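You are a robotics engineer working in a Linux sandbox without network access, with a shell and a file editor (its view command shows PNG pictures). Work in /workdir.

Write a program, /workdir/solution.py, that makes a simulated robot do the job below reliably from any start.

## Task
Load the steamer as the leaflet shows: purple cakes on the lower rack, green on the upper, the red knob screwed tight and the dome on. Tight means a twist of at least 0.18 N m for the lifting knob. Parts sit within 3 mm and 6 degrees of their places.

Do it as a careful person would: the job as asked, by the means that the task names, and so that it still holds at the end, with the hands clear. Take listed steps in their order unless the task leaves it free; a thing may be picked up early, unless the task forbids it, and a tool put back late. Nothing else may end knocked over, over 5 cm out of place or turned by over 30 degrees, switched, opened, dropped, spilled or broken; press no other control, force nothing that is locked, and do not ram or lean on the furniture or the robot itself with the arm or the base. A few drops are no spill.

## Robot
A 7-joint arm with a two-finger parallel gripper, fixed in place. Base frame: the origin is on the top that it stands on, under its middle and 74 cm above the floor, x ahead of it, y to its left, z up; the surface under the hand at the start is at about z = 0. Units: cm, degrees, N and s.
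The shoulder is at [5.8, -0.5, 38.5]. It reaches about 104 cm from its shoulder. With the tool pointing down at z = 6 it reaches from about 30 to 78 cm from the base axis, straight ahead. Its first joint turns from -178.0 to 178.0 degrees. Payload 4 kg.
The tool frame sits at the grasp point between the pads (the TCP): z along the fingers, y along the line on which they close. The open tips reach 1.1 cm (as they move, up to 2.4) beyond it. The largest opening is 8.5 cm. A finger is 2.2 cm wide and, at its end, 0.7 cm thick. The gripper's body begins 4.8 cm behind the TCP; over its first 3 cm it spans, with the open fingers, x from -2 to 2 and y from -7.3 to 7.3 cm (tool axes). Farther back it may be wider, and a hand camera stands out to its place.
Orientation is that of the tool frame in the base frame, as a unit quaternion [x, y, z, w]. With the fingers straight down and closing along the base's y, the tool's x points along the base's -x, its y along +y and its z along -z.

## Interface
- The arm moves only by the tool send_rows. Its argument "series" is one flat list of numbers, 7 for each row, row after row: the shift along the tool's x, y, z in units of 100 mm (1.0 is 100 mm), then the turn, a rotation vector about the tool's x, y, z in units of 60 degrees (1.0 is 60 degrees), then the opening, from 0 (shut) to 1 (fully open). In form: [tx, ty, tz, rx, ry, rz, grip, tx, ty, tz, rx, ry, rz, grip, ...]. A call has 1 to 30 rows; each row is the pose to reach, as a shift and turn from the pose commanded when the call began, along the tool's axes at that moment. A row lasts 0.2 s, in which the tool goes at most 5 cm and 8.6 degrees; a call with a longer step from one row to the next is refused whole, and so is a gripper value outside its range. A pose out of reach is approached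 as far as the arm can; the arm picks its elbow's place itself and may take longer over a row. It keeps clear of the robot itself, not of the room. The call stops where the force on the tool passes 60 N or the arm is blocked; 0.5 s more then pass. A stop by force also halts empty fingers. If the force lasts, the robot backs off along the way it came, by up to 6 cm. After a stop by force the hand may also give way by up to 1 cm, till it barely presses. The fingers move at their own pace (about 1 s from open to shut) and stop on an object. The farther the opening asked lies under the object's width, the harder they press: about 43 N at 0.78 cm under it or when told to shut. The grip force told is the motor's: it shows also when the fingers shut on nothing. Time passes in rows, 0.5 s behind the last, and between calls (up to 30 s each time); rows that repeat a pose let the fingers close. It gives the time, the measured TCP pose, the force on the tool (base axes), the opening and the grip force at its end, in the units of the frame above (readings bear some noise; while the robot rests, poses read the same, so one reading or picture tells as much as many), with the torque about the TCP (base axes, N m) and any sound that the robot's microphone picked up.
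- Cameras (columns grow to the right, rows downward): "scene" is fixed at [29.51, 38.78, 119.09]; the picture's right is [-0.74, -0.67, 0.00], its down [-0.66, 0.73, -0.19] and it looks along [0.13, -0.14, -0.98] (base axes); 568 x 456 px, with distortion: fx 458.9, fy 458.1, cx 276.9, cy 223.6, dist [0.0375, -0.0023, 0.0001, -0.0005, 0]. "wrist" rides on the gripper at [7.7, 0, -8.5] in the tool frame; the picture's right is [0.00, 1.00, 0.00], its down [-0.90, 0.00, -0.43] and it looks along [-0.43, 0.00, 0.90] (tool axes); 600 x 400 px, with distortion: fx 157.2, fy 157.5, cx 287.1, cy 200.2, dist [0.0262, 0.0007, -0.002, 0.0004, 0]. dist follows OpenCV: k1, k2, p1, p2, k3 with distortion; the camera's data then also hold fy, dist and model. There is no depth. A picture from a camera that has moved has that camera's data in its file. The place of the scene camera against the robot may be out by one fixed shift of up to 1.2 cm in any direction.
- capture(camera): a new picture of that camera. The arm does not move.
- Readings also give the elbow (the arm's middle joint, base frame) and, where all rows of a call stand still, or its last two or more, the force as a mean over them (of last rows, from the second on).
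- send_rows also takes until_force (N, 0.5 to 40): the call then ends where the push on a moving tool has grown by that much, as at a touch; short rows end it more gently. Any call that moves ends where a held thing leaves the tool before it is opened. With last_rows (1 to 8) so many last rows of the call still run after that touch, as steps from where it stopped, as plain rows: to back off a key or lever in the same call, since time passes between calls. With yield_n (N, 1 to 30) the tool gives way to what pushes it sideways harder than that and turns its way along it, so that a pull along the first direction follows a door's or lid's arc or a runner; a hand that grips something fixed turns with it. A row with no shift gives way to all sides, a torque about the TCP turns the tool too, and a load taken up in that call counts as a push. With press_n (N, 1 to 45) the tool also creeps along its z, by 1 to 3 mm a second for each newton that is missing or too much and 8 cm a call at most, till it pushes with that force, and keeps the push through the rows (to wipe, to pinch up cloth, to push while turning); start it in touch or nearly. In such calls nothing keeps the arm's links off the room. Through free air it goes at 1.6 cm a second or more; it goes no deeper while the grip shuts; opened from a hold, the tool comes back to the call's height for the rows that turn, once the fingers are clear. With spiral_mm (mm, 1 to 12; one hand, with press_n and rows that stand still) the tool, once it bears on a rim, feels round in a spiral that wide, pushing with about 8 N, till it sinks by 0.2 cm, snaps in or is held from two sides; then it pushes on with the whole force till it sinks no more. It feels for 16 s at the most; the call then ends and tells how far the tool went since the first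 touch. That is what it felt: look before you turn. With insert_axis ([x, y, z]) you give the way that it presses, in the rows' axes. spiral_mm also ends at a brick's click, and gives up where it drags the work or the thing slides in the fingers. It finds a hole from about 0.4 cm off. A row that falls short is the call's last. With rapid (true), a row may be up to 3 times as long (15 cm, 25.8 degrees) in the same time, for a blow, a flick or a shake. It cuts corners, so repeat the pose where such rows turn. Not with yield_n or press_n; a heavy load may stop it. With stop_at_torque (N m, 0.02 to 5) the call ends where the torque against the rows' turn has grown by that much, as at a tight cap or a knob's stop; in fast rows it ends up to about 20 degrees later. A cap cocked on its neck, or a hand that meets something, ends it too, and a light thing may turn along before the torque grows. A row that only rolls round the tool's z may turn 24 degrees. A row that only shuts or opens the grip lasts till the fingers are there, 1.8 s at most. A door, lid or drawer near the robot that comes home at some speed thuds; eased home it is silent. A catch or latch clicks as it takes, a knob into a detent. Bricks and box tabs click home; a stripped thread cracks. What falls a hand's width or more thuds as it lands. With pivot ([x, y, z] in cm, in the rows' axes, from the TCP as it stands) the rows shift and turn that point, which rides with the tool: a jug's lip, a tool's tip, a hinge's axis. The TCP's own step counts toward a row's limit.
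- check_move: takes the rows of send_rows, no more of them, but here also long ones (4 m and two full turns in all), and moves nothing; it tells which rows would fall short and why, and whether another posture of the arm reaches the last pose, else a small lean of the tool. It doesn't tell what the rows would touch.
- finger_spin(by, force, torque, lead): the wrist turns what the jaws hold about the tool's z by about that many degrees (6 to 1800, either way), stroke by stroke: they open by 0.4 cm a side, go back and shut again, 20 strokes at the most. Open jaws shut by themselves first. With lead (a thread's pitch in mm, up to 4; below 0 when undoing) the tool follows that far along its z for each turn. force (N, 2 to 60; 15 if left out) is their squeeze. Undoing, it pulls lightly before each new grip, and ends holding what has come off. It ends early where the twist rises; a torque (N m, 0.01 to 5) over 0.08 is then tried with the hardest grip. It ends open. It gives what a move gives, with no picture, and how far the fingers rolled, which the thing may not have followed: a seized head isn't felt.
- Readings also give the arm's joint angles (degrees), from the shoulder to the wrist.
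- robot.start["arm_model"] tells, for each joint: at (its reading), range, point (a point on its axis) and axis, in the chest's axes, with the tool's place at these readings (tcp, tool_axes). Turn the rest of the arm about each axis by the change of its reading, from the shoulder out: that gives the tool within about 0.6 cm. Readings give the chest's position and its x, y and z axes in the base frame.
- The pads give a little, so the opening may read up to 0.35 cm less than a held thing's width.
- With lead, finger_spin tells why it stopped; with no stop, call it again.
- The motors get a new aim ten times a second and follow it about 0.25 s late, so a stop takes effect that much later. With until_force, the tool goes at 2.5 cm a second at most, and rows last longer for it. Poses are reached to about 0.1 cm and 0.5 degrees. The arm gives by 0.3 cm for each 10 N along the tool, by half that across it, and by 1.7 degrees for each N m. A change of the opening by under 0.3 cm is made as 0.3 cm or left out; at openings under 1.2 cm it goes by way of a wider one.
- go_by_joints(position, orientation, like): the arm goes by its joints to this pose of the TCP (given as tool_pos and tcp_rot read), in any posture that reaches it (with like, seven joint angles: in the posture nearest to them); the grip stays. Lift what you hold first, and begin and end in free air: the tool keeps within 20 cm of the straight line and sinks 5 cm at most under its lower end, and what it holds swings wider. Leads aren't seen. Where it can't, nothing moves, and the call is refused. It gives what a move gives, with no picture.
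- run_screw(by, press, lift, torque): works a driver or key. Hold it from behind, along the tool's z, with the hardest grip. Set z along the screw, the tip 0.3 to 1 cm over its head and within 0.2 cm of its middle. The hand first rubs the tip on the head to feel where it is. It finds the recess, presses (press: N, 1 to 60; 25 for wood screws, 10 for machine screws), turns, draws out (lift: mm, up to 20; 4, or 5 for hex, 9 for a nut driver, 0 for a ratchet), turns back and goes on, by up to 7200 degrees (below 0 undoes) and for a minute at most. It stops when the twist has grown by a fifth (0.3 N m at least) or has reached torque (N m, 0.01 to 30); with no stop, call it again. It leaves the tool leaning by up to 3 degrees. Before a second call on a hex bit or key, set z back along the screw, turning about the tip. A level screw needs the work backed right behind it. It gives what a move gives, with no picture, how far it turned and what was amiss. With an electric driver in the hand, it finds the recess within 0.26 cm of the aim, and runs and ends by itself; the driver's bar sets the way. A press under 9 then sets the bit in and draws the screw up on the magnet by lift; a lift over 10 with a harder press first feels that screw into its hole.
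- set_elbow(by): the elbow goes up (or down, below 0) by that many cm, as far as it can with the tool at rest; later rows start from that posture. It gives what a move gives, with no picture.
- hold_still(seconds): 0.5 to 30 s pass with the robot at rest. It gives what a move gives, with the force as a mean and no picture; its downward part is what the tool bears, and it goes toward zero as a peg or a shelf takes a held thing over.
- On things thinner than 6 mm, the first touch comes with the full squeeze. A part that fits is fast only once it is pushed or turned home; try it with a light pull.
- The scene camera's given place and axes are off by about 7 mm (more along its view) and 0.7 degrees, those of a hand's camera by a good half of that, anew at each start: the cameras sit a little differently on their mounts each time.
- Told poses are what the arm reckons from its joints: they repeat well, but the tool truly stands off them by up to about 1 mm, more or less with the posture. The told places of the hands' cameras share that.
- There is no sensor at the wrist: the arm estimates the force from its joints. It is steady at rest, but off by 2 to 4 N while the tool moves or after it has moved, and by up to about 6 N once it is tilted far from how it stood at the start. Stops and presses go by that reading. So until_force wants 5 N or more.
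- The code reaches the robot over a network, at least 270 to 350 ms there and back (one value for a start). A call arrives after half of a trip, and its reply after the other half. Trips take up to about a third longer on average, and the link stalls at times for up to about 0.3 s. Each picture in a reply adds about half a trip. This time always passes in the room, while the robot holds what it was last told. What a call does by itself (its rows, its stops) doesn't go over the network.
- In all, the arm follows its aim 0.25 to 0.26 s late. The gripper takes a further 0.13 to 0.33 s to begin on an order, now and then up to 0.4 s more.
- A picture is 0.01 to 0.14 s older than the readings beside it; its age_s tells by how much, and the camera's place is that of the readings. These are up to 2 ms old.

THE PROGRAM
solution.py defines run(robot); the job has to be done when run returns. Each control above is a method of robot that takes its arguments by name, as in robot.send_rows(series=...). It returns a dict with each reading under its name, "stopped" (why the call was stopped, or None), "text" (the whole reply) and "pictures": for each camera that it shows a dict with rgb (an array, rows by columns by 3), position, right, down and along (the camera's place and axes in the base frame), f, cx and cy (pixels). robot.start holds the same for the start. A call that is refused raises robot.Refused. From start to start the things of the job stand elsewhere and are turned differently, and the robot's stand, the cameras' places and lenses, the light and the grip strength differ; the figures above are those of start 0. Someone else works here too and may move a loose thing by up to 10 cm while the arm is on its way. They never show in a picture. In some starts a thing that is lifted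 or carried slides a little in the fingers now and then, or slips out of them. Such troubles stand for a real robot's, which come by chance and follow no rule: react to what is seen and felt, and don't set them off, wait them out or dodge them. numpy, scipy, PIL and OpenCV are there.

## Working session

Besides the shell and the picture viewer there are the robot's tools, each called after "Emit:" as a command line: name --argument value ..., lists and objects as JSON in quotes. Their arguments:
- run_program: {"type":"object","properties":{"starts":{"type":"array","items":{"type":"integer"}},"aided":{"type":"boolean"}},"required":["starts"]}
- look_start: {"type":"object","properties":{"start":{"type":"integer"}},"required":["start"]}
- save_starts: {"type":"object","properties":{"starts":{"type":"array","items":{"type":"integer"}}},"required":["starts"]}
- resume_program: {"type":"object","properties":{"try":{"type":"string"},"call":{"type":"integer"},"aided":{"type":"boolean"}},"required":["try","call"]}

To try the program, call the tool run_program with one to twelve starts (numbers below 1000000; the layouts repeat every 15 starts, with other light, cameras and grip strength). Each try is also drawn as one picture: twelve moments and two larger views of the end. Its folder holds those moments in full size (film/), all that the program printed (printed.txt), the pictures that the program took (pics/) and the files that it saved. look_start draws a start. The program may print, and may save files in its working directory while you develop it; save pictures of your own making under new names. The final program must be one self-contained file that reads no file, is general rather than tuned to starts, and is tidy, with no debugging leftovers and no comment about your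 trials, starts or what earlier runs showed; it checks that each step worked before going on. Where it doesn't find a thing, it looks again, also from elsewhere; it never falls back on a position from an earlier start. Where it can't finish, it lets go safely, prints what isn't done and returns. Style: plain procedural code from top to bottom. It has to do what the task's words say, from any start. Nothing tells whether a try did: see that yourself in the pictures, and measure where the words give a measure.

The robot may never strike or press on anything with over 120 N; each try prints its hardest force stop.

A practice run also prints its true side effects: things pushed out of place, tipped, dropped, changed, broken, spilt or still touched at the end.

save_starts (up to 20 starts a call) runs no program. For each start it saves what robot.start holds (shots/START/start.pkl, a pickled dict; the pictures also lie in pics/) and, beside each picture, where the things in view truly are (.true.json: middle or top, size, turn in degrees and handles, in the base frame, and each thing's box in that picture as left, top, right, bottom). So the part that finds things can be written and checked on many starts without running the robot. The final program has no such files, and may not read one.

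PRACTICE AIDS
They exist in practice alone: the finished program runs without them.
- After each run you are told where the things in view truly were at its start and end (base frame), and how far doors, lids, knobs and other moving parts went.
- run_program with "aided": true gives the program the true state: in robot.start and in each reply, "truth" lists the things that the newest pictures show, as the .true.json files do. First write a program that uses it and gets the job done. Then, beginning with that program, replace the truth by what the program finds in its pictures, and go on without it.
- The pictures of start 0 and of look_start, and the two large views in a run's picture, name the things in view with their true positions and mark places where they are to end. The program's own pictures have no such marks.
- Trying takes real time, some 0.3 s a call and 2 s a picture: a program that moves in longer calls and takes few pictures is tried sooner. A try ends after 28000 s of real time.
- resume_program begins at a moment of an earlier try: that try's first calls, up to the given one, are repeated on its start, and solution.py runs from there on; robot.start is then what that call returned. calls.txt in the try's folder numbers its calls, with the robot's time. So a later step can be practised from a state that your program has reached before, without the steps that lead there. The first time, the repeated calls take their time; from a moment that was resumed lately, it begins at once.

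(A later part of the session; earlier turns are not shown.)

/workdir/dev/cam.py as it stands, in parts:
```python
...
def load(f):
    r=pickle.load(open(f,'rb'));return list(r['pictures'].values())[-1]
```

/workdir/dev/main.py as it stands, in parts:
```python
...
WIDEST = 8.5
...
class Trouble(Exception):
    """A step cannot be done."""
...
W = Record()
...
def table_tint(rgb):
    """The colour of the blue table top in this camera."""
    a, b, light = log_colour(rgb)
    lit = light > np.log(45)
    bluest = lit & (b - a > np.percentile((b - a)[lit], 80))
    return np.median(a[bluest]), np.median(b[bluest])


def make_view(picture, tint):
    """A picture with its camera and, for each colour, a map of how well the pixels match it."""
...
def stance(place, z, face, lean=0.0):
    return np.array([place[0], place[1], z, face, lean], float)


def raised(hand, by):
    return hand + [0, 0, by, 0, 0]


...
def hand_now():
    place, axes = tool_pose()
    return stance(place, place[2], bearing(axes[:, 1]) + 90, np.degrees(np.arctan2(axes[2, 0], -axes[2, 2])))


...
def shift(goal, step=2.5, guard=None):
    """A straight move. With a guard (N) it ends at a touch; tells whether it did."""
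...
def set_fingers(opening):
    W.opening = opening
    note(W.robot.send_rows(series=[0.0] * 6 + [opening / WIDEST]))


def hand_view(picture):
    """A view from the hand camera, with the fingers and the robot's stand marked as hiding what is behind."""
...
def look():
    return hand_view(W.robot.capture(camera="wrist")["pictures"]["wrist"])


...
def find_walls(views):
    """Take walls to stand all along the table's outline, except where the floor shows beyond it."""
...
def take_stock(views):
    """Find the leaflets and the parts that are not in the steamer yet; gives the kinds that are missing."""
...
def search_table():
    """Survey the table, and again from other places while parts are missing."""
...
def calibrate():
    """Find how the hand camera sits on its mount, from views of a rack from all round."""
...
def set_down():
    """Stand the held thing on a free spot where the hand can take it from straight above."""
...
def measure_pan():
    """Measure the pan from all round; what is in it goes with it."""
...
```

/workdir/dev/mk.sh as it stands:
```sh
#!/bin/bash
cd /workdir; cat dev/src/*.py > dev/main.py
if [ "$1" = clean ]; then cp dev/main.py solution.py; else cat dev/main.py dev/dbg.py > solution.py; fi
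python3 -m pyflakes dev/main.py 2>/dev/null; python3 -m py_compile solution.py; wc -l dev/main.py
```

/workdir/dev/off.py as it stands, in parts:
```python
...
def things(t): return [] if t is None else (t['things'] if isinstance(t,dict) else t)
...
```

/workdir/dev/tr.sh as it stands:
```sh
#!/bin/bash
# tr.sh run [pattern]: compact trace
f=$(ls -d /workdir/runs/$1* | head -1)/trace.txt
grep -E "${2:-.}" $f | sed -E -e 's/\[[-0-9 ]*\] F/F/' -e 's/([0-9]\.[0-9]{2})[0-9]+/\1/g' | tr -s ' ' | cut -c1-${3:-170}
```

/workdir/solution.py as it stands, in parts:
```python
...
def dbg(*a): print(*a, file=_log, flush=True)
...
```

```bash
cd /workdir/dev; cat > src/z_run.py <<'E'
# ---------------------------------------------------------------- the job

def find_steamer():
    """Survey the table, calibrate the hand camera and measure the pan."""
    views = search_table()
    calibrate()
    if "pan" in take_stock(views):
        raise Trouble("no pan is to be seen")
    W.stack = [W.things[0]]
    measure_pan()


def rise():
    shift(raised(hand_now(), max(2, 18 - hand_now()[2])), 1.0, guard=15)


def persist(step, *details):
    """Do a step; after trouble, clear the hand, look over the table and go on with the step."""
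    for tries_left in (4, 3, 2, 1, 0):
        try:
            return step(*details)
        except Trouble as trouble:
            print(f"Trouble: {trouble}.")
            dbg("TROUBLE", trouble)
            if not tries_left:
                raise
        if W.held:
            rise()
            set_down()
        else:
            look()
            set_fingers(max(W.opening, W.reading["finger_gap"] + 1))
            rise()
            set_fingers(WIDEST)
            search_table()


def run(robot):
    start = robot.start
    W.robot, W.reading, W.opening, W.held = robot, start, WIDEST, None
    W.mount, W.things, W.stack, W.clutter, W.leaflets = np.zeros(6), [], [], np.zeros((0, 4)), []
    scene, wrist = start["pictures"]["scene"], start["pictures"]["wrist"]
    W.tint = table_tint(wrist["rgb"][:220])
    W.views = [make_view(scene, table_tint(scene["rgb"])), hand_view(wrist)]
    find_walls(W.views)
    shift(stance(hand_now(), 31, *hand_now()[3:]))

    steps = [("finding the steamer", find_steamer)]
    for level, kind, z, yaw in (("lower", "purple cake", 1.6, 0), ("upper", "green cake", 7.0, 36)):
        steps += [(f"{level} spacer", load_spacer, z), (f"{level} rack", load_rack, z + 3.1, yaw)]
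        steps += [(f"{kind} {index + 1}", load_cake, kind, index) for index in range(5)]
        steps += [(f"turning the {level} rack true", true_rack, yaw)]
    steps += [("red knob", screw_knob), ("dome", put_dome)]
    try:
        while steps:
            persist(*steps[0][1:])
            steps.pop(0)
        print("The steamer is loaded.")
    except (Trouble, robot.Refused) as trouble:
        print(f"Stopped: {trouble}. Not done: {', '.join(step[0] for step in steps)}.")
E
./mk.sh; python3 -m pyflakes main.py; python3 - <<'E'
import ast,builtins
src=open('/workdir/solution.py').read();t=ast.parse(src)
defs={n.name for n in ast.walk(t) if isinstance(n,(ast.FunctionDef,ast.ClassDef))}|{n.id for n in ast.walk(t) if isinstance(n,ast.Name) and isinstance(n.ctx,ast.Store)}|{a.arg for a in ast.walk(t) if isinstance(a,ast.arg)}|set(dir(builtins))|{(a.asname or a.name) for n in ast.walk(t) if isinstance(n,(ast.Import,ast.ImportFrom)) for a in n.names}|{h.name for h in ast.walk(t) if isinstance(h,ast.ExceptHandler)}
print({n.id for n in ast.walk(t) if isinstance(n,ast.Name)}-defs)
E
cat >> mk.sh <<'E'
python3 - <<'F'
import ast,builtins
t=ast.parse(open('/workdir/solution.py').read());A=list(ast.walk(t))
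fn={n.name for n in A if isinstance(n,(ast.FunctionDef,ast.ClassDef))}
defs=fn|{n.id for n in A if isinstance(n,ast.Name) and isinstance(n.ctx,ast.Store)}|{a.arg for a in A if isinstance(a,ast.arg)}|set(dir(builtins))|{(a.asname or a.name) for n in A if isinstance(n,(ast.Import,ast.ImportFrom)) for a in n.names}|{h.name for h in A if isinstance(h,ast.ExceptHandler)}
used={n.id for n in A if isinstance(n,ast.Name) and isinstance(n.ctx,ast.Load)}
print('undefined',used-defs,'unused',fn-used-{'run','__init__','__getattr__'})
F
E
./mk.sh; grep -h -E '^(pan|calib)' ../runs/017*/trace.txt
```

```text
1345 dev/main.py
set()
1345 dev/main.py
undefined set() unused set()
calibrate 7 [49.67 36.86  0.  ] [-0.19 -0.04 -0.08  0.39  0.08 -0.07] 0.9726843294310947
pan 4 [55.86  3.54  0.  ] -135.29251218371175 0.8144519289650949
calibrate 7 [ 57.5  -25.19   0.  ] [-0.72 -0.07  0.82 -0.17  0.65 -0.32] 0.9614028213166145
pan 4 [ 31.99 -36.99   0.  ] -179.94981872584395 0.832269297736506
calibrate 7 [53.56 27.01  0.  ] [-0.01 -0.07  0.74  0.09 -0.06  0.19] 0.9645584491873899
pan 4 [48.85 -3.51  0.  ] -135.79331806219864 0.8032691185055458
calibrate 7 [44.79  5.43  0.  ] [ 0.09  0.05 -0.38 -0.01  0.45  0.01] 0.965181347150259
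pan 4 [ 36.98 -18.08   0.  ] -90.43465090429433 0.8341584158415841
python3.13: No module named pyflakes
```

Emit:
run_program --starts '[5,6,7,8]' --aided true

```text
start 5: the program ran to its end; ended at 1032 s after 455 calls; force stops 0; side effects: none; picture: runs/018_start5/film.png
truly, at the start (base frame, cm): spacer tube middle [33.4, 17.5, 1.6], turned 35.0 degrees; steaming rack middle [49.7, 36.8, 1.2], turned 107.0 degrees; purple cake cup middle [25.1, 1.9, 1.9], turned -159.0 degrees; purple cake cup middle [39.1, -9.9, 1.9], turned -85.0 degrees; purple cake cup middle [78.6, 36.3, 1.9], turned -43.0 degrees; purple cake cup middle [34.5, -2.2, 1.9], turned 18.0 degrees; purple cake cup middle [46.5, 17.5, 1.9], turned -147.0 degrees; spacer tube middle [41.5, 22.0, 1.6], turned -114.0 degrees; steaming rack middle [76.9, 16.2, 1.2], turned -132.0 degrees; green cake cup middle [62.9, 21.0, 1.9], turned 135.0 degrees; green cake cup middle [67.8, 40.7, 1.9], turned 129.0 degrees; green cake cup middle [39.7, 13.5, 1.9], turned -38.0 degrees; green cake cup middle [23.4, -25.1, 1.9], turned 136.0 degrees; green cake cup middle [102.6, 14.7, 1.9], turned -73.0 degrees; glass dome middle [47.0, -29.1, 7.6], turned -1.0 degrees; lifting knob middle [35.3, 7.9, 1.2], turned -58.0 degrees
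truly, at the end (base frame, cm): steaming rack middle [55.7, 3.5, 11.2], turned 45.0 degrees; purple cake cup middle [55.0, 9.1, 5.3], turned -134.0 degrees; steaming rack middle [55.9, 3.6, 5.8], turned -135.0 degrees; green cake cup middle [58.4, 8.6, 10.7], turned 45.0 degrees; green cake cup middle [61.3, 2.7, 10.7], turned 43.0 degrees; green cake cup middle [50.8, 1.0, 10.7], turned -136.0 degrees; green cake cup middle [51.8, 7.5, 10.7], turned -136.0 degrees; green cake cup middle [56.8, -1.9, 10.7], turned -135.0 degrees; glass dome middle [55.9, 3.7, 11.0], turned 38.0 degrees; steamer pan middle [55.9, 3.6, 6.7], turned -135.0 degrees; leaflet middle [81.8, -9.8, 13.3], turned -135.0 degrees
The steamer is loaded.

start 6: the program ran to its end; ended at 1020 s after 438 calls; force stops 0; side effects: none; picture: runs/018_start6/film.png
truly, at the start (base frame, cm): spacer tube middle [39.7, -21.3, 1.6], turned -52.0 degrees; steaming rack middle [57.6, -25.2, 1.2], turned 177.0 degrees; purple cake cup middle [3.1, -26.0, 1.9], turned 85.0 degrees; purple cake cup middle [18.0, -22.0, 1.9], turned 115.0 degrees; purple cake cup middle [69.7, -41.5, 1.9], turned 158.0 degrees; purple cake cup middle [26.5, -12.1, 1.9], turned -111.0 degrees; purple cake cup middle [9.7, -30.3, 1.9], turned -2.0 degrees; spacer tube middle [33.0, -17.1, 1.6], turned -126.0 degrees; steaming rack middle [55.6, -44.8, 1.2], turned 180.0 degrees; green cake cup middle [49.9, -10.0, 1.9], turned 30.0 degrees; green cake cup middle [69.8, -49.5, 1.9], turned 21.0 degrees; green cake cup middle [-4.1, -24.8, 1.9], turned 12.0 degrees; green cake cup middle [10.0, -37.5, 1.9], turned 119.0 degrees; green cake cup middle [64.8, -11.4, 1.9], turned 10.0 degrees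; glass dome middle [-1.0, -54.0, 7.6], turned -1.0 degrees; steamer pan middle [32.0, -37.0, 6.7], turned 180.0 degrees
truly, at the end (base frame, cm): steaming rack middle [32.0, -37.1, 11.2], turned 144.0 degrees; purple cake cup middle [35.4, -32.6, 5.3], turned 179.0 degrees; steaming rack middle [32.1, -37.0, 5.8], turned 179.0 degrees; green cake cup middle [28.7, -41.6, 10.7], turned 2.0 degrees; green cake cup middle [26.7, -35.4, 10.7], turned 1.0 degrees; green cake cup middle [37.3, -35.3, 10.7], turned -1.0 degrees; green cake cup middle [32.0, -31.3, 10.7], turned 180.0 degrees; green cake cup middle [35.3, -41.5, 10.7], turned 0.0 degrees; glass dome middle [32.1, -37.0, 11.0], turned 41.0 degrees; lifting knob middle [32.0, -37.0, 13.6], turned -154.0 degrees; steamer pan middle [32.0, -37.0, 6.7], turned 180.0 degrees; leaflet middle [41.0, -64.7, 13.3], turned 180.0 degrees
The steamer is loaded.

start 7: the program ran to its end; ended at 1087 s after 477 calls; force stops 0; side effects: none; picture: runs/018_start7/film.png
truly, at the start (base frame, cm): spacer tube middle [39.5, 13.4, 1.6], turned 124.0 degrees; steaming rack middle [53.6, 27.0, 1.2], turned -146.0 degrees; purple cake cup middle [18.7, -1.0, 1.9], turned -108.0 degrees; purple cake cup middle [26.8, -19.9, 1.9], turned -91.0 degrees; purple cake cup middle [71.3, 31.7, 1.9], turned 102.0 degrees; purple cake cup middle [26.3, 11.2, 1.9], turned 138.0 degrees; purple cake cup middle [38.2, -18.8, 1.9], turned 35.0 degrees; spacer tube middle [31.6, 2.0, 1.6], turned 176.0 degrees; steaming rack middle [69.8, 7.7, 1.2], turned -133.0 degrees; green cake cup middle [50.8, 47.0, 1.9], turned -60.0 degrees; green cake cup middle [85.3, 11.7, 1.9], turned 118.0 degrees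; green cake cup middle [31.0, -11.4, 1.9], turned -75.0 degrees; green cake cup middle [78.1, 23.4, 1.9], turned 153.0 degrees; glass dome middle [44.8, -34.3, 7.6], turned -135.0 degrees; lifting knob middle [37.1, 8.6, 1.2], turned 166.0 degrees; steamer pan middle [48.8, -3.5, 6.7], turned -135.0 degrees
truly, at the end (base frame, cm): steaming rack middle [48.9, -3.5, 11.2], turned -172.0 degrees; purple cake cup middle [47.9, 1.9, 5.3], turned 46.0 degrees; steaming rack middle [48.9, -3.5, 5.8], turned -134.0 degrees; green cake cup middle [49.7, -9.0, 10.7], turned -132.0 degrees; green cake cup middle [43.8, -6.0, 10.7], turned 44.0 degrees; green cake cup middle [51.3, 1.5, 10.7], turned -136.0 degrees; green cake cup middle [44.8, 0.5, 10.7], turned 44.0 degrees; green cake cup middle [54.3, -4.3, 10.7], turned 44.0 degrees; glass dome middle [48.9, -3.5, 11.0], turned -99.0 degrees; lifting knob middle [48.8, -3.5, 13.6], turned 56.0 degrees; steamer pan middle [48.8, -3.5, 6.7], turned -135.0 degrees; leaflet middle [75.7, -15.9, 13.3], turned -135.0 degrees
The steamer is loaded.

start 8: the program ran to its end; ended at 1011 s after 434 calls; force stops 0; side effects: none; picture: runs/018_start8/film.png
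truly, at the start (base frame, cm): spacer tube middle [21.8, -33.8, 1.6], turned -168.0 degrees; steaming rack middle [22.5, 7.6, 1.2], turned -2.0 degrees; purple cake cup middle [20.2, -40.9, 1.9], turned 157.0 degrees; purple cake cup middle [42.8, -61.8, 1.9], turned -4.0 degrees; purple cake cup middle [59.9, 23.1, 1.9], turned -158.0 degrees; purple cake cup middle [19.0, -13.3, 1.9], turned -133.0 degrees; purple cake cup middle [37.4, -45.9, 1.9], turned 158.0 degrees; spacer tube middle [50.6, -9.8, 1.6], turned -67.0 degrees; steaming rack middle [44.8, 5.6, 1.2], turned -90.0 degrees; green cake cup middle [21.5, 23.8, 1.9], turned -5.0 degrees; green cake cup middle [51.0, 22.6, 1.9], turned -41.0 degrees; green cake cup middle [20.1, -50.9, 1.9], turned 7.0 degrees; green cake cup middle [27.1, -52.8, 1.9], turned 3.0 degrees; green cake cup middle [32.0, 22.1, 1.9], turned -137.0 degrees; glass dome middle [53.9, -42.4, 7.6], turned -90.0 degrees; lifting knob middle [33.3, -37.3, 1.2], turned 63.0 degrees
truly, at the end (base frame, cm): steaming rack middle [36.9, -17.9, 11.2], turned -54.0 degrees; purple cake cup middle [32.4, -21.2, 5.3], turned -90.0 degrees; steaming rack middle [37.1, -18.0, 5.8], turned -163.0 degrees; green cake cup middle [41.6, -21.3, 10.7], turned -90.0 degrees; green cake cup middle [31.5, -18.0, 10.7], turned -91.0 degrees; green cake cup middle [35.3, -23.4, 10.7], turned 89.0 degrees; green cake cup middle [35.3, -12.6, 10.7], turned 89.0 degrees; green cake cup middle [41.6, -14.7, 10.7], turned 91.0 degrees; glass dome middle [37.1, -18.0, 11.0], turned -79.0 degrees; steamer pan middle [37.0, -18.0, 6.7], turned -90.0 degrees; leaflet middle [64.9, -7.1, 13.3], turned -91.0 degrees
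The steamer is loaded.
```

```bash
cd /workdir; cat > dev/sum.py <<'E'
import sys,glob,re,pickle,numpy as np
def wrap(a,p): return (a+p/2)%p-p/2
for d in sorted(glob.glob(f'/workdir/runs/{sys.argv[1]}*')):
    T=open(d+'/trace.txt').read();print('==',d.split('/')[-1],re.findall(r'^cpu (\d+)',T,re.M))
    num=lambda l:[float(x) for x in re.findall(r'-?\d+\.\d*(?:e-?\d+)?',l)]
    L=T.split('\n');g=lambda p:[num(l) for l in L if l.startswith(p)]
    print(' dark',np.round(sum(g('spacer dark'),[]),2),'knob',[np.round(x,2).tolist() for x in g('knob seated')],'dome',[np.round(x[2],2).item() for x in g('dome at')],[np.round(x,2).tolist() for x in g('dome seated')])
    S=np.array(g('seated'))
    if len(S): print(' seated n',len(S),'max xy %.2f yaw %.1f minq %.2f'%(np.hypot(S[:,0],S[:,1]).max(),abs(S[:,3]).max(),S[:,4].min()),end=';')
    I=np.array(g('inspect'))
    if len(I): print(' inspect max off %.2f minq %.2f'%(np.hypot(I[:,3],I[:,4]).max(),I[:,-1].min()),'yaw %.1f'%abs(wrap(I[:,-2],36)).max(),end=';')
    M=np.array(g('measure'));print(' measure n',len(M),'minq %.2f'%M[:,-1].min() if len(M) else '',end=';')
    G=np.array(g('grip'));print(' grip max %.2f minq %.2f'%(np.linalg.norm(G[:,3:6],axis=1).max(),G[:,-1].min()) if len(G) else '','spirals',T.count('spiral_mm'),'pan',len(g('pan ')),'calib',len(g('calibrate')),'setdown',len(re.findall('set_down>let_go',T)),'true_rack',len(re.findall('true_rack>grip>set_f',T)))
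    F=[(np.linalg.norm(num(m.group(1))),l) for l in L for m in [re.search(r' F \[(.*?)\]',l)] if m]
    for f,l in sorted(F,reverse=True)[:2]:
        if f>8: print('  F %.0f'%f,l[:70])
    for l in L:
        if 'TROUBLE' in l or 'REFUSED' in l: print('  ',l[:150])
    P=pickle.load(open(d+'/log.pkl','rb'))['pics'];th=lambda t:[] if t is None else (t['things'] if isinstance(t,dict) else t)
    A=[t for p in P.values() for t in th(p['truth'])];pan=[t for t in A if 'pan' in t['name']]
    if not A: continue
    pl=g('pan ')[-1];c=np.array(pan[-1]['centre'][:2] if pan else pl[:2]);py=pan[-1]['yaw'] if pan else pl[3];last={}
    for t in A:
        x=np.array(t['centre'][:2])-c;z=t['centre'][2]
        if np.hypot(*x)<7 and z<14 and 'pan' not in t['name']:
            a=(np.degrees(np.arctan2(x[1],x[0]))-py-90);k=round(a/36)%10 if 'cake' in t['name'] else 0
            if 'cake' in t['name']: x=x-5.6*np.array([np.cos(np.radians(py+90+36*k)),np.sin(np.radians(py+90+36*k))])
            last[t['name'][:6],k,z>8]='%s%d z%.1f d%.1f%s%s'%(t['name'].split()[-1 if 'cake' not in t['name'] else 0][:4],k,z,np.hypot(*x),' y%.0f'%wrap(t['yaw']-py,180 if 'cake' in t['name'] else 36) if 'cake' in t['name'] or 'rack' in t['name'] else '',' t%d'%t['tilt'] if t['tilt'] else '')
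    print('  ',' | '.join(last[k] for k in sorted(last)))
E
python3 dev/sum.py 018
```

```text
== 018_start5 ['23']
 dark [0.98 0.89] knob [[0.04, -0.0, -0.03, 0.95]] dome [3.7] [[0.1, 0.06, 0.05, 0.18, 0.59]]
 seated n 10 max xy 0.09 yaw 1.9 minq 0.80; inspect max off 0.08 minq 0.53 yaw 0.7; measure n 20 minq 0.77; grip max 0.17 minq 0.69 spirals 0 pan 1 calib 1 setdown 4 true_rack 0
   dome0 z11.0 d0.2 | gree1 z10.7 d0.1 y-2 | gree3 z10.7 d0.1 y0 | gree5 z10.7 d0.1 y-1 | gree7 z10.7 d0.1 y-1 | gree9 z10.7 d0.1 y0 | knob0 z13.6 d0.1 | purp0 z5.3 d0.1 y-2 | purp0 z9.9 d0.1 y-1 | purp2 z5.3 d0.0 y1 | purp2 z9.8 d0.1 y0 | purp4 z5.3 d0.0 y1 | purp4 z9.9 d0.1 y0 t1 | purp6 z5.3 d0.1 y-1 | purp6 z9.8 d0.1 y0 | purp8 z5.3 d0.0 y-1 | purp8 z9.8 d0.1 y0 | tube0 z3.1 d0.1 | tube0 z8.5 d0.1 | rack0 z5.8 d0.1 y0 | rack0 z11.2 d0.2 y0
== 018_start6 ['25']
 dark [0.88 0.92] knob [[0.04, -0.05, -0.15, 0.96]] dome [3.32] [[0.08, -0.06, 0.03, 0.05, 0.5]]
 seated n 10 max xy 0.17 yaw 1.7 minq 0.68; inspect max off 0.13 minq 0.37 yaw 5.2; measure n 20 minq 0.68; grip max 0.20 minq 0.65 spirals 2 pan 1 calib 1 setdown 3 true_rack 0
  F 10 251 persist>load_spacer>slide_on_rod>feel_for_hole 2 {'press_n': 6, 's
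   dome0 z11.0 d0.1 | gree1 z10.7 d0.0 y0 | gree3 z10.7 d0.0 y-1 | gree5 z10.7 d0.1 y0 | gree7 z10.7 d0.1 y1 | gree9 z10.7 d0.1 y2 | knob0 z13.6 d0.0 | purp0 z5.3 d0.1 y0 | purp0 z9.8 d0.1 y-2 | purp2 z5.3 d0.1 y-1 | purp2 z9.8 d0.0 y0 | purp4 z5.3 d0.2 y-1 | purp4 z9.9 d0.1 y0 | purp6 z5.3 d0.2 y-1 | purp6 z9.9 d0.1 y0 | purp8 z5.3 d0.2 y0 | purp8 z9.8 d0.1 y-1 | tube0 z3.1 d0.0 | tube0 z8.5 d0.0 | rack0 z5.8 d0.1 y-1 | rack0 z11.2 d0.1 y0
== 018_start7 ['27']
 dark [1.   0.94] knob [[-0.02, 0.01, -0.09, 0.96]] dome [3.35] [[0.14, -0.04, 0.02, 0.2, 0.55]]
 seated n 11 max xy 0.12 yaw 4.4 minq 0.58; inspect max off 0.10 minq 0.48 yaw 5.9; measure n 20 minq 0.66; grip max 0.21 minq 0.69 spirals 2 pan 1 calib 1 setdown 4 true_rack 0
   dome0 z11.0 d0.1 | gree1 z10.7 d0.1 y-1 | gree3 z10.7 d0.0 y-1 | gree5 z10.7 d0.1 y-1 | gree7 z10.7 d0.0 y-1 | gree9 z10.7 d0.0 y3 | knob0 z13.6 d0.0 | purp0 z5.3 d0.1 y2 | purp0 z9.9 d0.1 y1 t1 | purp2 z5.3 d0.1 y1 | purp2 z9.8 d0.1 y0 | purp4 z5.3 d0.1 y1 | purp4 z9.9 d0.1 y0 | purp6 z5.3 d0.2 y2 | purp6 z9.9 d0.0 y0 t1 | purp8 z5.3 d0.1 y2 | purp8 z9.8 d0.1 y1 | tube0 z3.1 d0.0 | tube0 z8.5 d0.1 | rack0 z5.8 d0.1 y1 | rack0 z11.2 d0.1 y-1
== 018_start8 ['27']
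 dark [0.91 0.89] knob [[0.04, 0.02, -0.08, 0.95]] dome [3.35] [[0.19, -0.07, 0.1, 0.16, 0.55]]
 seated n 10 max xy 0.14 yaw 3.1 minq 0.74; inspect max off 0.12 minq 0.46 yaw 5.9; measure n 18 minq 0.56; grip max 0.34 minq 0.58 spirals 1 pan 1 calib 1 setdown 2 true_rack 0
   dome0 z11.0 d0.1 | gree1 z10.7 d0.1 y1 | gree3 z10.7 d0.1 y-1 | gree5 z10.7 d0.1 y-1 | gree7 z10.7 d0.1 y-1 | gree9 z10.7 d0.1 y0 | knob0 z13.6 d0.0 | purp0 z5.3 d0.1 y-1 | purp0 z9.8 d0.2 y-1 | purp2 z5.3 d0.1 y-2 | purp2 z9.8 d0.2 y-1 | purp4 z5.3 d0.1 y2 | purp4 z9.9 d0.0 y0 | purp6 z5.3 d0.1 y0 | purp6 z9.8 d0.2 y0 | purp8 z5.3 d0.1 y3 | purp8 z9.9 d0.1 y0 | tube0 z3.1 d0.1 | tube0 z8.5 d0.0 | rack0 z5.8 d0.1 y-1 | rack0 z11.2 d0.1 y0
```

```bash
cd /workdir; for s in 018_start5 018_start6 018_start7 018_start8; do dev/tr.sh $s 'screw_knob(>lower_to| finger)' 330 | cut -c1-20,60-330; done; grep -h '^inspect' runs/018*/trace.txt | awk '{gsub(/[\[\]]/," "); y=$10; y=(y+18+360)%36-18; if (y>2||y<-2||$11<0.5) print $2,y,$11}' | tr '\n' ';'; for s in 018_start6 018_start7 018_start8; do dev/tr.sh $s 'spiral' 300; done
```

```text
426 persist>screw_kn t773 [ 55.9 3.5 17. -56.21 -0.05] F [0.0, -2.1, 0.9] 3.15 17.1 ['stopped in row 14: the force on the tool changed by as much as was asked; the commanded pose now lies on the r']
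427 persist>screw_kn 'torque': 0.33, 'lead': 1.25} t836 [ 55.86 3.57 16.8 -56.97 0.01] F [0.9, -1.2, 0.9] 4.71 0.0 ['fingers rolled: 720.0', 'strokes: 6']
428 persist>screw_kn 'torque': 0.33, 'lead': 1.25} t898 [ 55.88 3.55 16.54 -57.49 0.06] F [-0.2, 0.0, 0.1] 4.71 0.1 ['fingers rolled: 720.0', 'strokes: 6']
429 persist>screw_kn 'torque': 0.33, 'lead': 1.25} t962 [ 55.91 3.69 16.33 -57.39 0.07] F [-0.6, -0.2, -1.2] 4.71 0.0 ['fingers rolled: 720.0', 'strokes: 6']
430 persist>screw_kn 'torque': 0.33, 'lead': 1.25} t975 [ 55.87 3.65 16.32 -79.13 0.26] F [0.2, -0.6, 0.2] 4.71 0.1 ['fingers rolled: 11.0', 'strokes: 2', 'stopped: the twist at the wrist rose to the torque asked for']
431 persist>screw_kn 'torque': 0.33, 'lead': 1.25} t988 [ 55.87 3.66 16.32 -80.43 0.27] F [-0.5, -0.7, 0.2] 4.71 0.1 ['fingers rolled: 1.0', 'strokes: 2', 'stopped: the twist at the wrist rose to the torque asked for']
407 persist>screw_kn t761 [ 31.95 -37.08 16.8 244.93 0.63] F [-3.1, -0.5, 1.7] 3.16 20.3 ['stopped in row 14: the force on the tool changed by as much as was asked; the commanded pose now lies on the r']
408 persist>screw_kn 'torque': 0.33, 'lead': 1.25} t822 [ 32.01 -37.01 16.57 244.93 0.79] F [-0.8, -1.0, -0.4] 4.76 0.0 ['fingers rolled: 720.0', 'strokes: 6']
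409 persist>screw_kn 'torque': 0.33, 'lead': 1.25} t886 [ 32.03 -36.98 16.41 245. 0.72] F [-1.1, 0.6, -0.8] 4.76 0.1 ['fingers rolled: 720.0', 'strokes: 6']
410 persist>screw_kn 'torque': 0.33, 'lead': 1.25} t948 [ 32.04 -36.93 16.26 245.1 1.07] F [-2.0, 0.1, -1.2] 4.76 0.0 ['fingers rolled: 720.0', 'strokes: 6']
411 persist>screw_kn 'torque': 0.33, 'lead': 1.25} t962 [ 32.07 -36.94 16.24 221.84 0.67] F [-0.4, -0.2, -0.8] 4.76 0.0 ['fingers rolled: 11.0', 'strokes: 2', 'stopped: the twist at the wrist rose to the torque asked for']
412 persist>screw_kn 'torque': 0.33, 'lead': 1.25} t974 [ 32.12 -36.86 16.2 217.45 0.62] F [-1.8, -0.5, -1.1] 4.76 0.1 ['fingers rolled: 1.0', 'strokes: 2', 'stopped: the twist at the wrist rose to the torque asked for']
447 persist>screw_kn t828 [ 48.87 -3.59 16.76 -64.68 -0.23] F [-0.6, -2.2, 1.7] 3.16 18.4 ['stopped in row 11: the force on the tool changed by as much as was asked; the commanded pose now lies on the r']
448 persist>screw_kn 'torque': 0.33, 'lead': 1.25} t889 [ 48.86 -3.57 16.58 -64.99 -0.36] F [0.2, -0.3, -0.2] 4.76 0.0 ['fingers rolled: 720.0', 'strokes: 6']
449 persist>screw_kn 'torque': 0.33, 'lead': 1.25} t953 [ 48.85 -3.55 16.41 -65.25 -0.36] F [-0.2, -1.3, 0.6] 4.76 0.1 ['fingers rolled: 720.0', 'strokes: 6']
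450 persist>screw_kn 'torque': 0.33, 'lead': 1.25} t1016 [ 48.86 -3.52 16.12 -65.5 -0.46] F [0.0, -0.2, 0.6] 4.72 0.0 ['fingers rolled: 720.0', 'strokes: 6']
451 persist>screw_kn 'torque': 0.33, 'lead': 1.25} t1029 [ 48.86 -3.55 16.13 -88.54 -0.09] F [-1.3, -0.6, 0.2] 4.76 0.0 ['fingers rolled: 11.0', 'strokes: 2', 'stopped: the twist at the wrist rose to the torque asked for']
452 persist>screw_kn 'torque': 0.33, 'lead': 1.25} t1042 [ 48.86 -3.63 16.16 -89.59 -0.08] F [0.0, -0.3, 0.9] 4.76 0.1 ['fingers rolled: 1.0', 'strokes: 2', 'stopped: the twist at the wrist rose to the torque asked for']
402 persist>screw_kn t744 [ 37.01 -18.03 16.74 269.84 0.24] F [0.1, -0.4, 1.5] 3.2 17.4 ['stopped in row 14: the force on the tool changed by as much as was asked; the commanded pose now lies on the r']
403 persist>screw_kn 'torque': 0.33, 'lead': 1.25} t807 [ 36.98 -17.96 16.57 269.35 0.56] F [0.8, -0.5, 0.5] 4.72 0.1 ['fingers rolled: 720.0', 'strokes: 6']
404 persist>screw_kn 'torque': 0.33, 'lead': 1.25} t870 [ 36.97 -17.99 16.39 269.52 0.64] F [0.6, -0.6, 0.1] 4.72 0.0 ['fingers rolled: 720.0', 'strokes: 6']
405 persist>screw_kn 'torque': 0.33, 'lead': 1.25} t936 [ 36.96 -18.03 16.26 269.2 0.64] F [-1.4, -0.1, 0.0] 4.72 0.0 ['fingers rolled: 720.0', 'strokes: 6']
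406 persist>screw_kn 'torque': 0.33, 'lead': 1.25} t950 [ 36.96 -18. 16.25 240.26 0.11] F [0.6, 0.4, 1.1] 4.72 0.1 ['fingers rolled: 11.0', 'strokes: 2', 'stopped: the twist at the wrist rose to the torque asked for']
407 persist>screw_kn 'torque': 0.33, 'lead': 1.25} t963 [ 36.96 -17.99 16.25 234.26 0.16] F [-0.4, 0.9, 1.3] 4.72 0.2 ['fingers rolled: 1.0', 'strokes: 2', 'stopped: the twist at the wrist rose to the torque asked for']
pan -5.19404 0.9722222222222222;rack -0.127744 0.45125;rack -0.339624 0.469281045751634;rack -0.237652 0.49815043156596794;rack -0.39337 0.36977886977886976;rack -0.171179 0.4160206718346253;rack -0.178512 0.4538834951456311;rack -0.434081 0.48259303721488594;pan 5.87255 0.9725274725274725;rack -0.205072 0.48481012658227846;pan 5.88057 0.9739583333333334;rack -0.89383 0.4624664879356568;rack -1.24816 0.47579529737206083;102 persist>load_rack>slide_on_rod>feel_for_hole 2 {'press_n': 6, 'spiral_mm': 2} t209 [ 31.99 -37.02 8.56 -42.31 -0.12] F [-0.6, 0.6, 0.8] 2.4 21.4 ['the tool went since the first touch: [-0.1, -0.02, -7.18]', 'stopped in row 2: it sank and bears again, or is held from two sides; the commanded pose
251 persist>load_spacer>slide_on_rod>feel_for_hole 2 {'press_n': 6, 'spiral_mm': 2} t490 [ 32.07 -36.94 11.24 -55.8 0.17] F [-4.3, -0.3, 8.6] 2.19 20.5 ['the tool went since the first touch: [0.03, 0.07, -0.01]']
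85 persist>load_spacer>slide_on_rod>feel_for_hole 2 {'press_n': 6, 'spiral_mm': 2} t176 [48.82 -3.62 8.65 -4.81 0.57] F [-1.1, -0.3, 1.8] 2.16 18.5 ['the tool went since the first touch: [-0.05, -0.16, -7.96]']
266 persist>load_spacer>slide_on_rod>feel_for_hole 2 {'press_n': 6, 'spiral_mm': 2} t514 [48.86 -3.48 11.22 -5.62 0.35] F [0.0, -4.5, 6.1] 2.04 16.8 ['the tool went since the first touch: [-0.02, 0.06, -0.05]']
108 persist>load_rack>slide_on_rod>feel_for_hole 2 {'press_n': 6, 'spiral_mm': 2} t223 [ 36.97 -18.1 8.6 -64.68 0.38] F [-1.3, -0.1, 0.5] 2.36 28.3 ['the tool went since the first touch: [-0.1, -0.06, 0.0]', 'stopped in row 2: it sank and bears again, or is held from two sides; the commanded pose is
```

```bash
cd /workdir; cat > dev/slides.py <<'E'
import sys,glob,re,numpy as np
num=lambda l:[float(x) for x in re.findall(r'-?\d+\.?\d*(?:e-?\d+)?',l)]
for d in sorted(glob.glob(f'/workdir/runs/{sys.argv[1]}*')):
    print(d[-12:]);prev=None;n=0
    for l in open(d+'/trace.txt'):
        if re.match(r'\d+ ',l): n=int(l.split()[0])
        if 'grip>set_fingers' in l or 'pick>set_fingers' in l: prev=None
        if 'TRUTH held' in l:
            v=np.array(num(l))
            if prev is not None and (np.linalg.norm(v[:3]-prev[:3])>.22 or abs(v[3]-prev[3])>1 or abs((v[4]-prev[4]+180)%360-180)>2): print('  ',n,l.split('[')[0][16:],prev,v)
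            elif v[3]>1: print('  tilt',n,l.strip())
            prev=v
        if l.startswith('grip'):
            v=num(l)
            if np.linalg.norm(v[3:6])>.25 or abs(v[7])>5: print('  belief',n,l.split('[')[0],np.round(v[3:],2))
        if l.startswith('measure'):
            v=num(l)
E
python3 dev/slides.py 018;python3 dev/slides.py 016; dev/tr.sh 018_start6 '^measure' | head -8
```

```text
s/018_start5
s/018_start6
s/018_start7
s/018_start8
   109 steamer pan  [-6.00e-02 -7.00e-02  2.24e+00  0.00e+00 -9.90e+01] [ -0.09  -0.08   1.9    0.   -25.  ]
  belief 163 grip purple cake  [-0.32  0.1   0.08  1.43  0.1   0.93]
s/016_start1
  belief 73 grip spacer  [-0.14 -0.02  0.29  0.21  0.    0.86]
  belief 91 grip spacer  [-0.23 -0.02  0.27  0.34  0.    0.73]
  belief 379 grip green cake  [-0.08  0.04 -0.35  0.    0.    0.69]
  belief 397 grip green cake  [ 0.18  0.   -0.19  0.42  0.    0.9 ]
   415 green cake cup  [ 1.20e-01  1.00e-02  1.49e+00  0.00e+00 -9.00e+01] [ 1.0e-02  3.0e-02  1.5e+00  0.0e+00 -9.8e+01]
  belief 454 grip knob  [-0.16  0.02  0.24  0.32  0.    0.78]
  belief 481 grip dome  [-0.31  0.    0.48  0.4   0.    0.89]
s/016_start2
  belief 83 grip spacer  [-0.18 -0.03  0.32  0.18  0.    0.8 ]
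  belief 271 grip spacer  [-0.17 -0.03  0.24  0.2   0.    0.69]
   296 steaming rack  [ 3.00e-02  1.00e-02  2.25e+00  0.00e+00 -1.63e+02] [ 5.00e-02 -7.00e-02  2.25e+00  0.00e+00 -1.58e+02]
  belief 296 grip rack  [-0.06  0.02  0.02  0.55  5.74  0.86]
  belief 315 grip green cake  [ 0.19  0.   -0.27  0.27  0.    0.88]
  belief 511 grip dome  [-0.29 -0.04  0.49  0.22  0.    0.9 ]
s/016_start3
  belief 70 grip spacer  [-0.15  0.03  0.27  0.68  0.    0.78]
  belief 250 grip spacer  [ 0.72 -0.02 -0.56  0.05  0.    0.71]
   269 steaming rack  [ 1.50e-01 -1.30e-01  2.27e+00  0.00e+00 -1.71e+02] [ 1.50e-01 -7.00e-02  2.27e+00  0.00e+00 -1.68e+02]
  belief 357 grip green cake  [ 0.27  0.05 -0.34  0.35  0.    0.95]
  belief 486 grip dome  [-0.29  0.01  0.62  0.22  0.    0.91]
s/016_start4
  belief 108 grip spacer  [-0.18 -0.    0.21  0.11  0.    0.78]
  belief 314 grip spacer  [-0.18 -0.02  0.21  0.04  0.    0.82]
  belief 496 grip knob  [ 0.14 -0.02 -0.33  0.25  0.    0.58]
  belief 521 grip dome  [ 0.59  0.08 -0.68  0.65  0.    0.48]
measure spacer [ 39.36 -20.83 0. ] [ 39.7 -21.31 0. ] 0.91
measure rack [ 55.56 -44.83 0. ] [ 55.5 -44.83 0. ] 0.94
measure purple cake [ 18.07 -22.24 0. ] [ 17.96 -22.03 0. ] 0.80
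measure purple cake [ 9.74 -30.41 0. ] [ 9.65 -30.3 0. ] 0.70
measure purple cake [ 26.76 -11.82 0. ] [ 26.5 -12.13 0. ] 0.84
measure purple cake [38.34 -9.91 0. ] [38.15 -9.86 0. ] 0.71
measure purple cake [ 3.12 -26.17 0. ] [ 3.08 -26. 0. ] 0.74
measure purple cake [ 69.78 -41.66 0. ] [ 69.69 -41.6 0. ] 0.71
```

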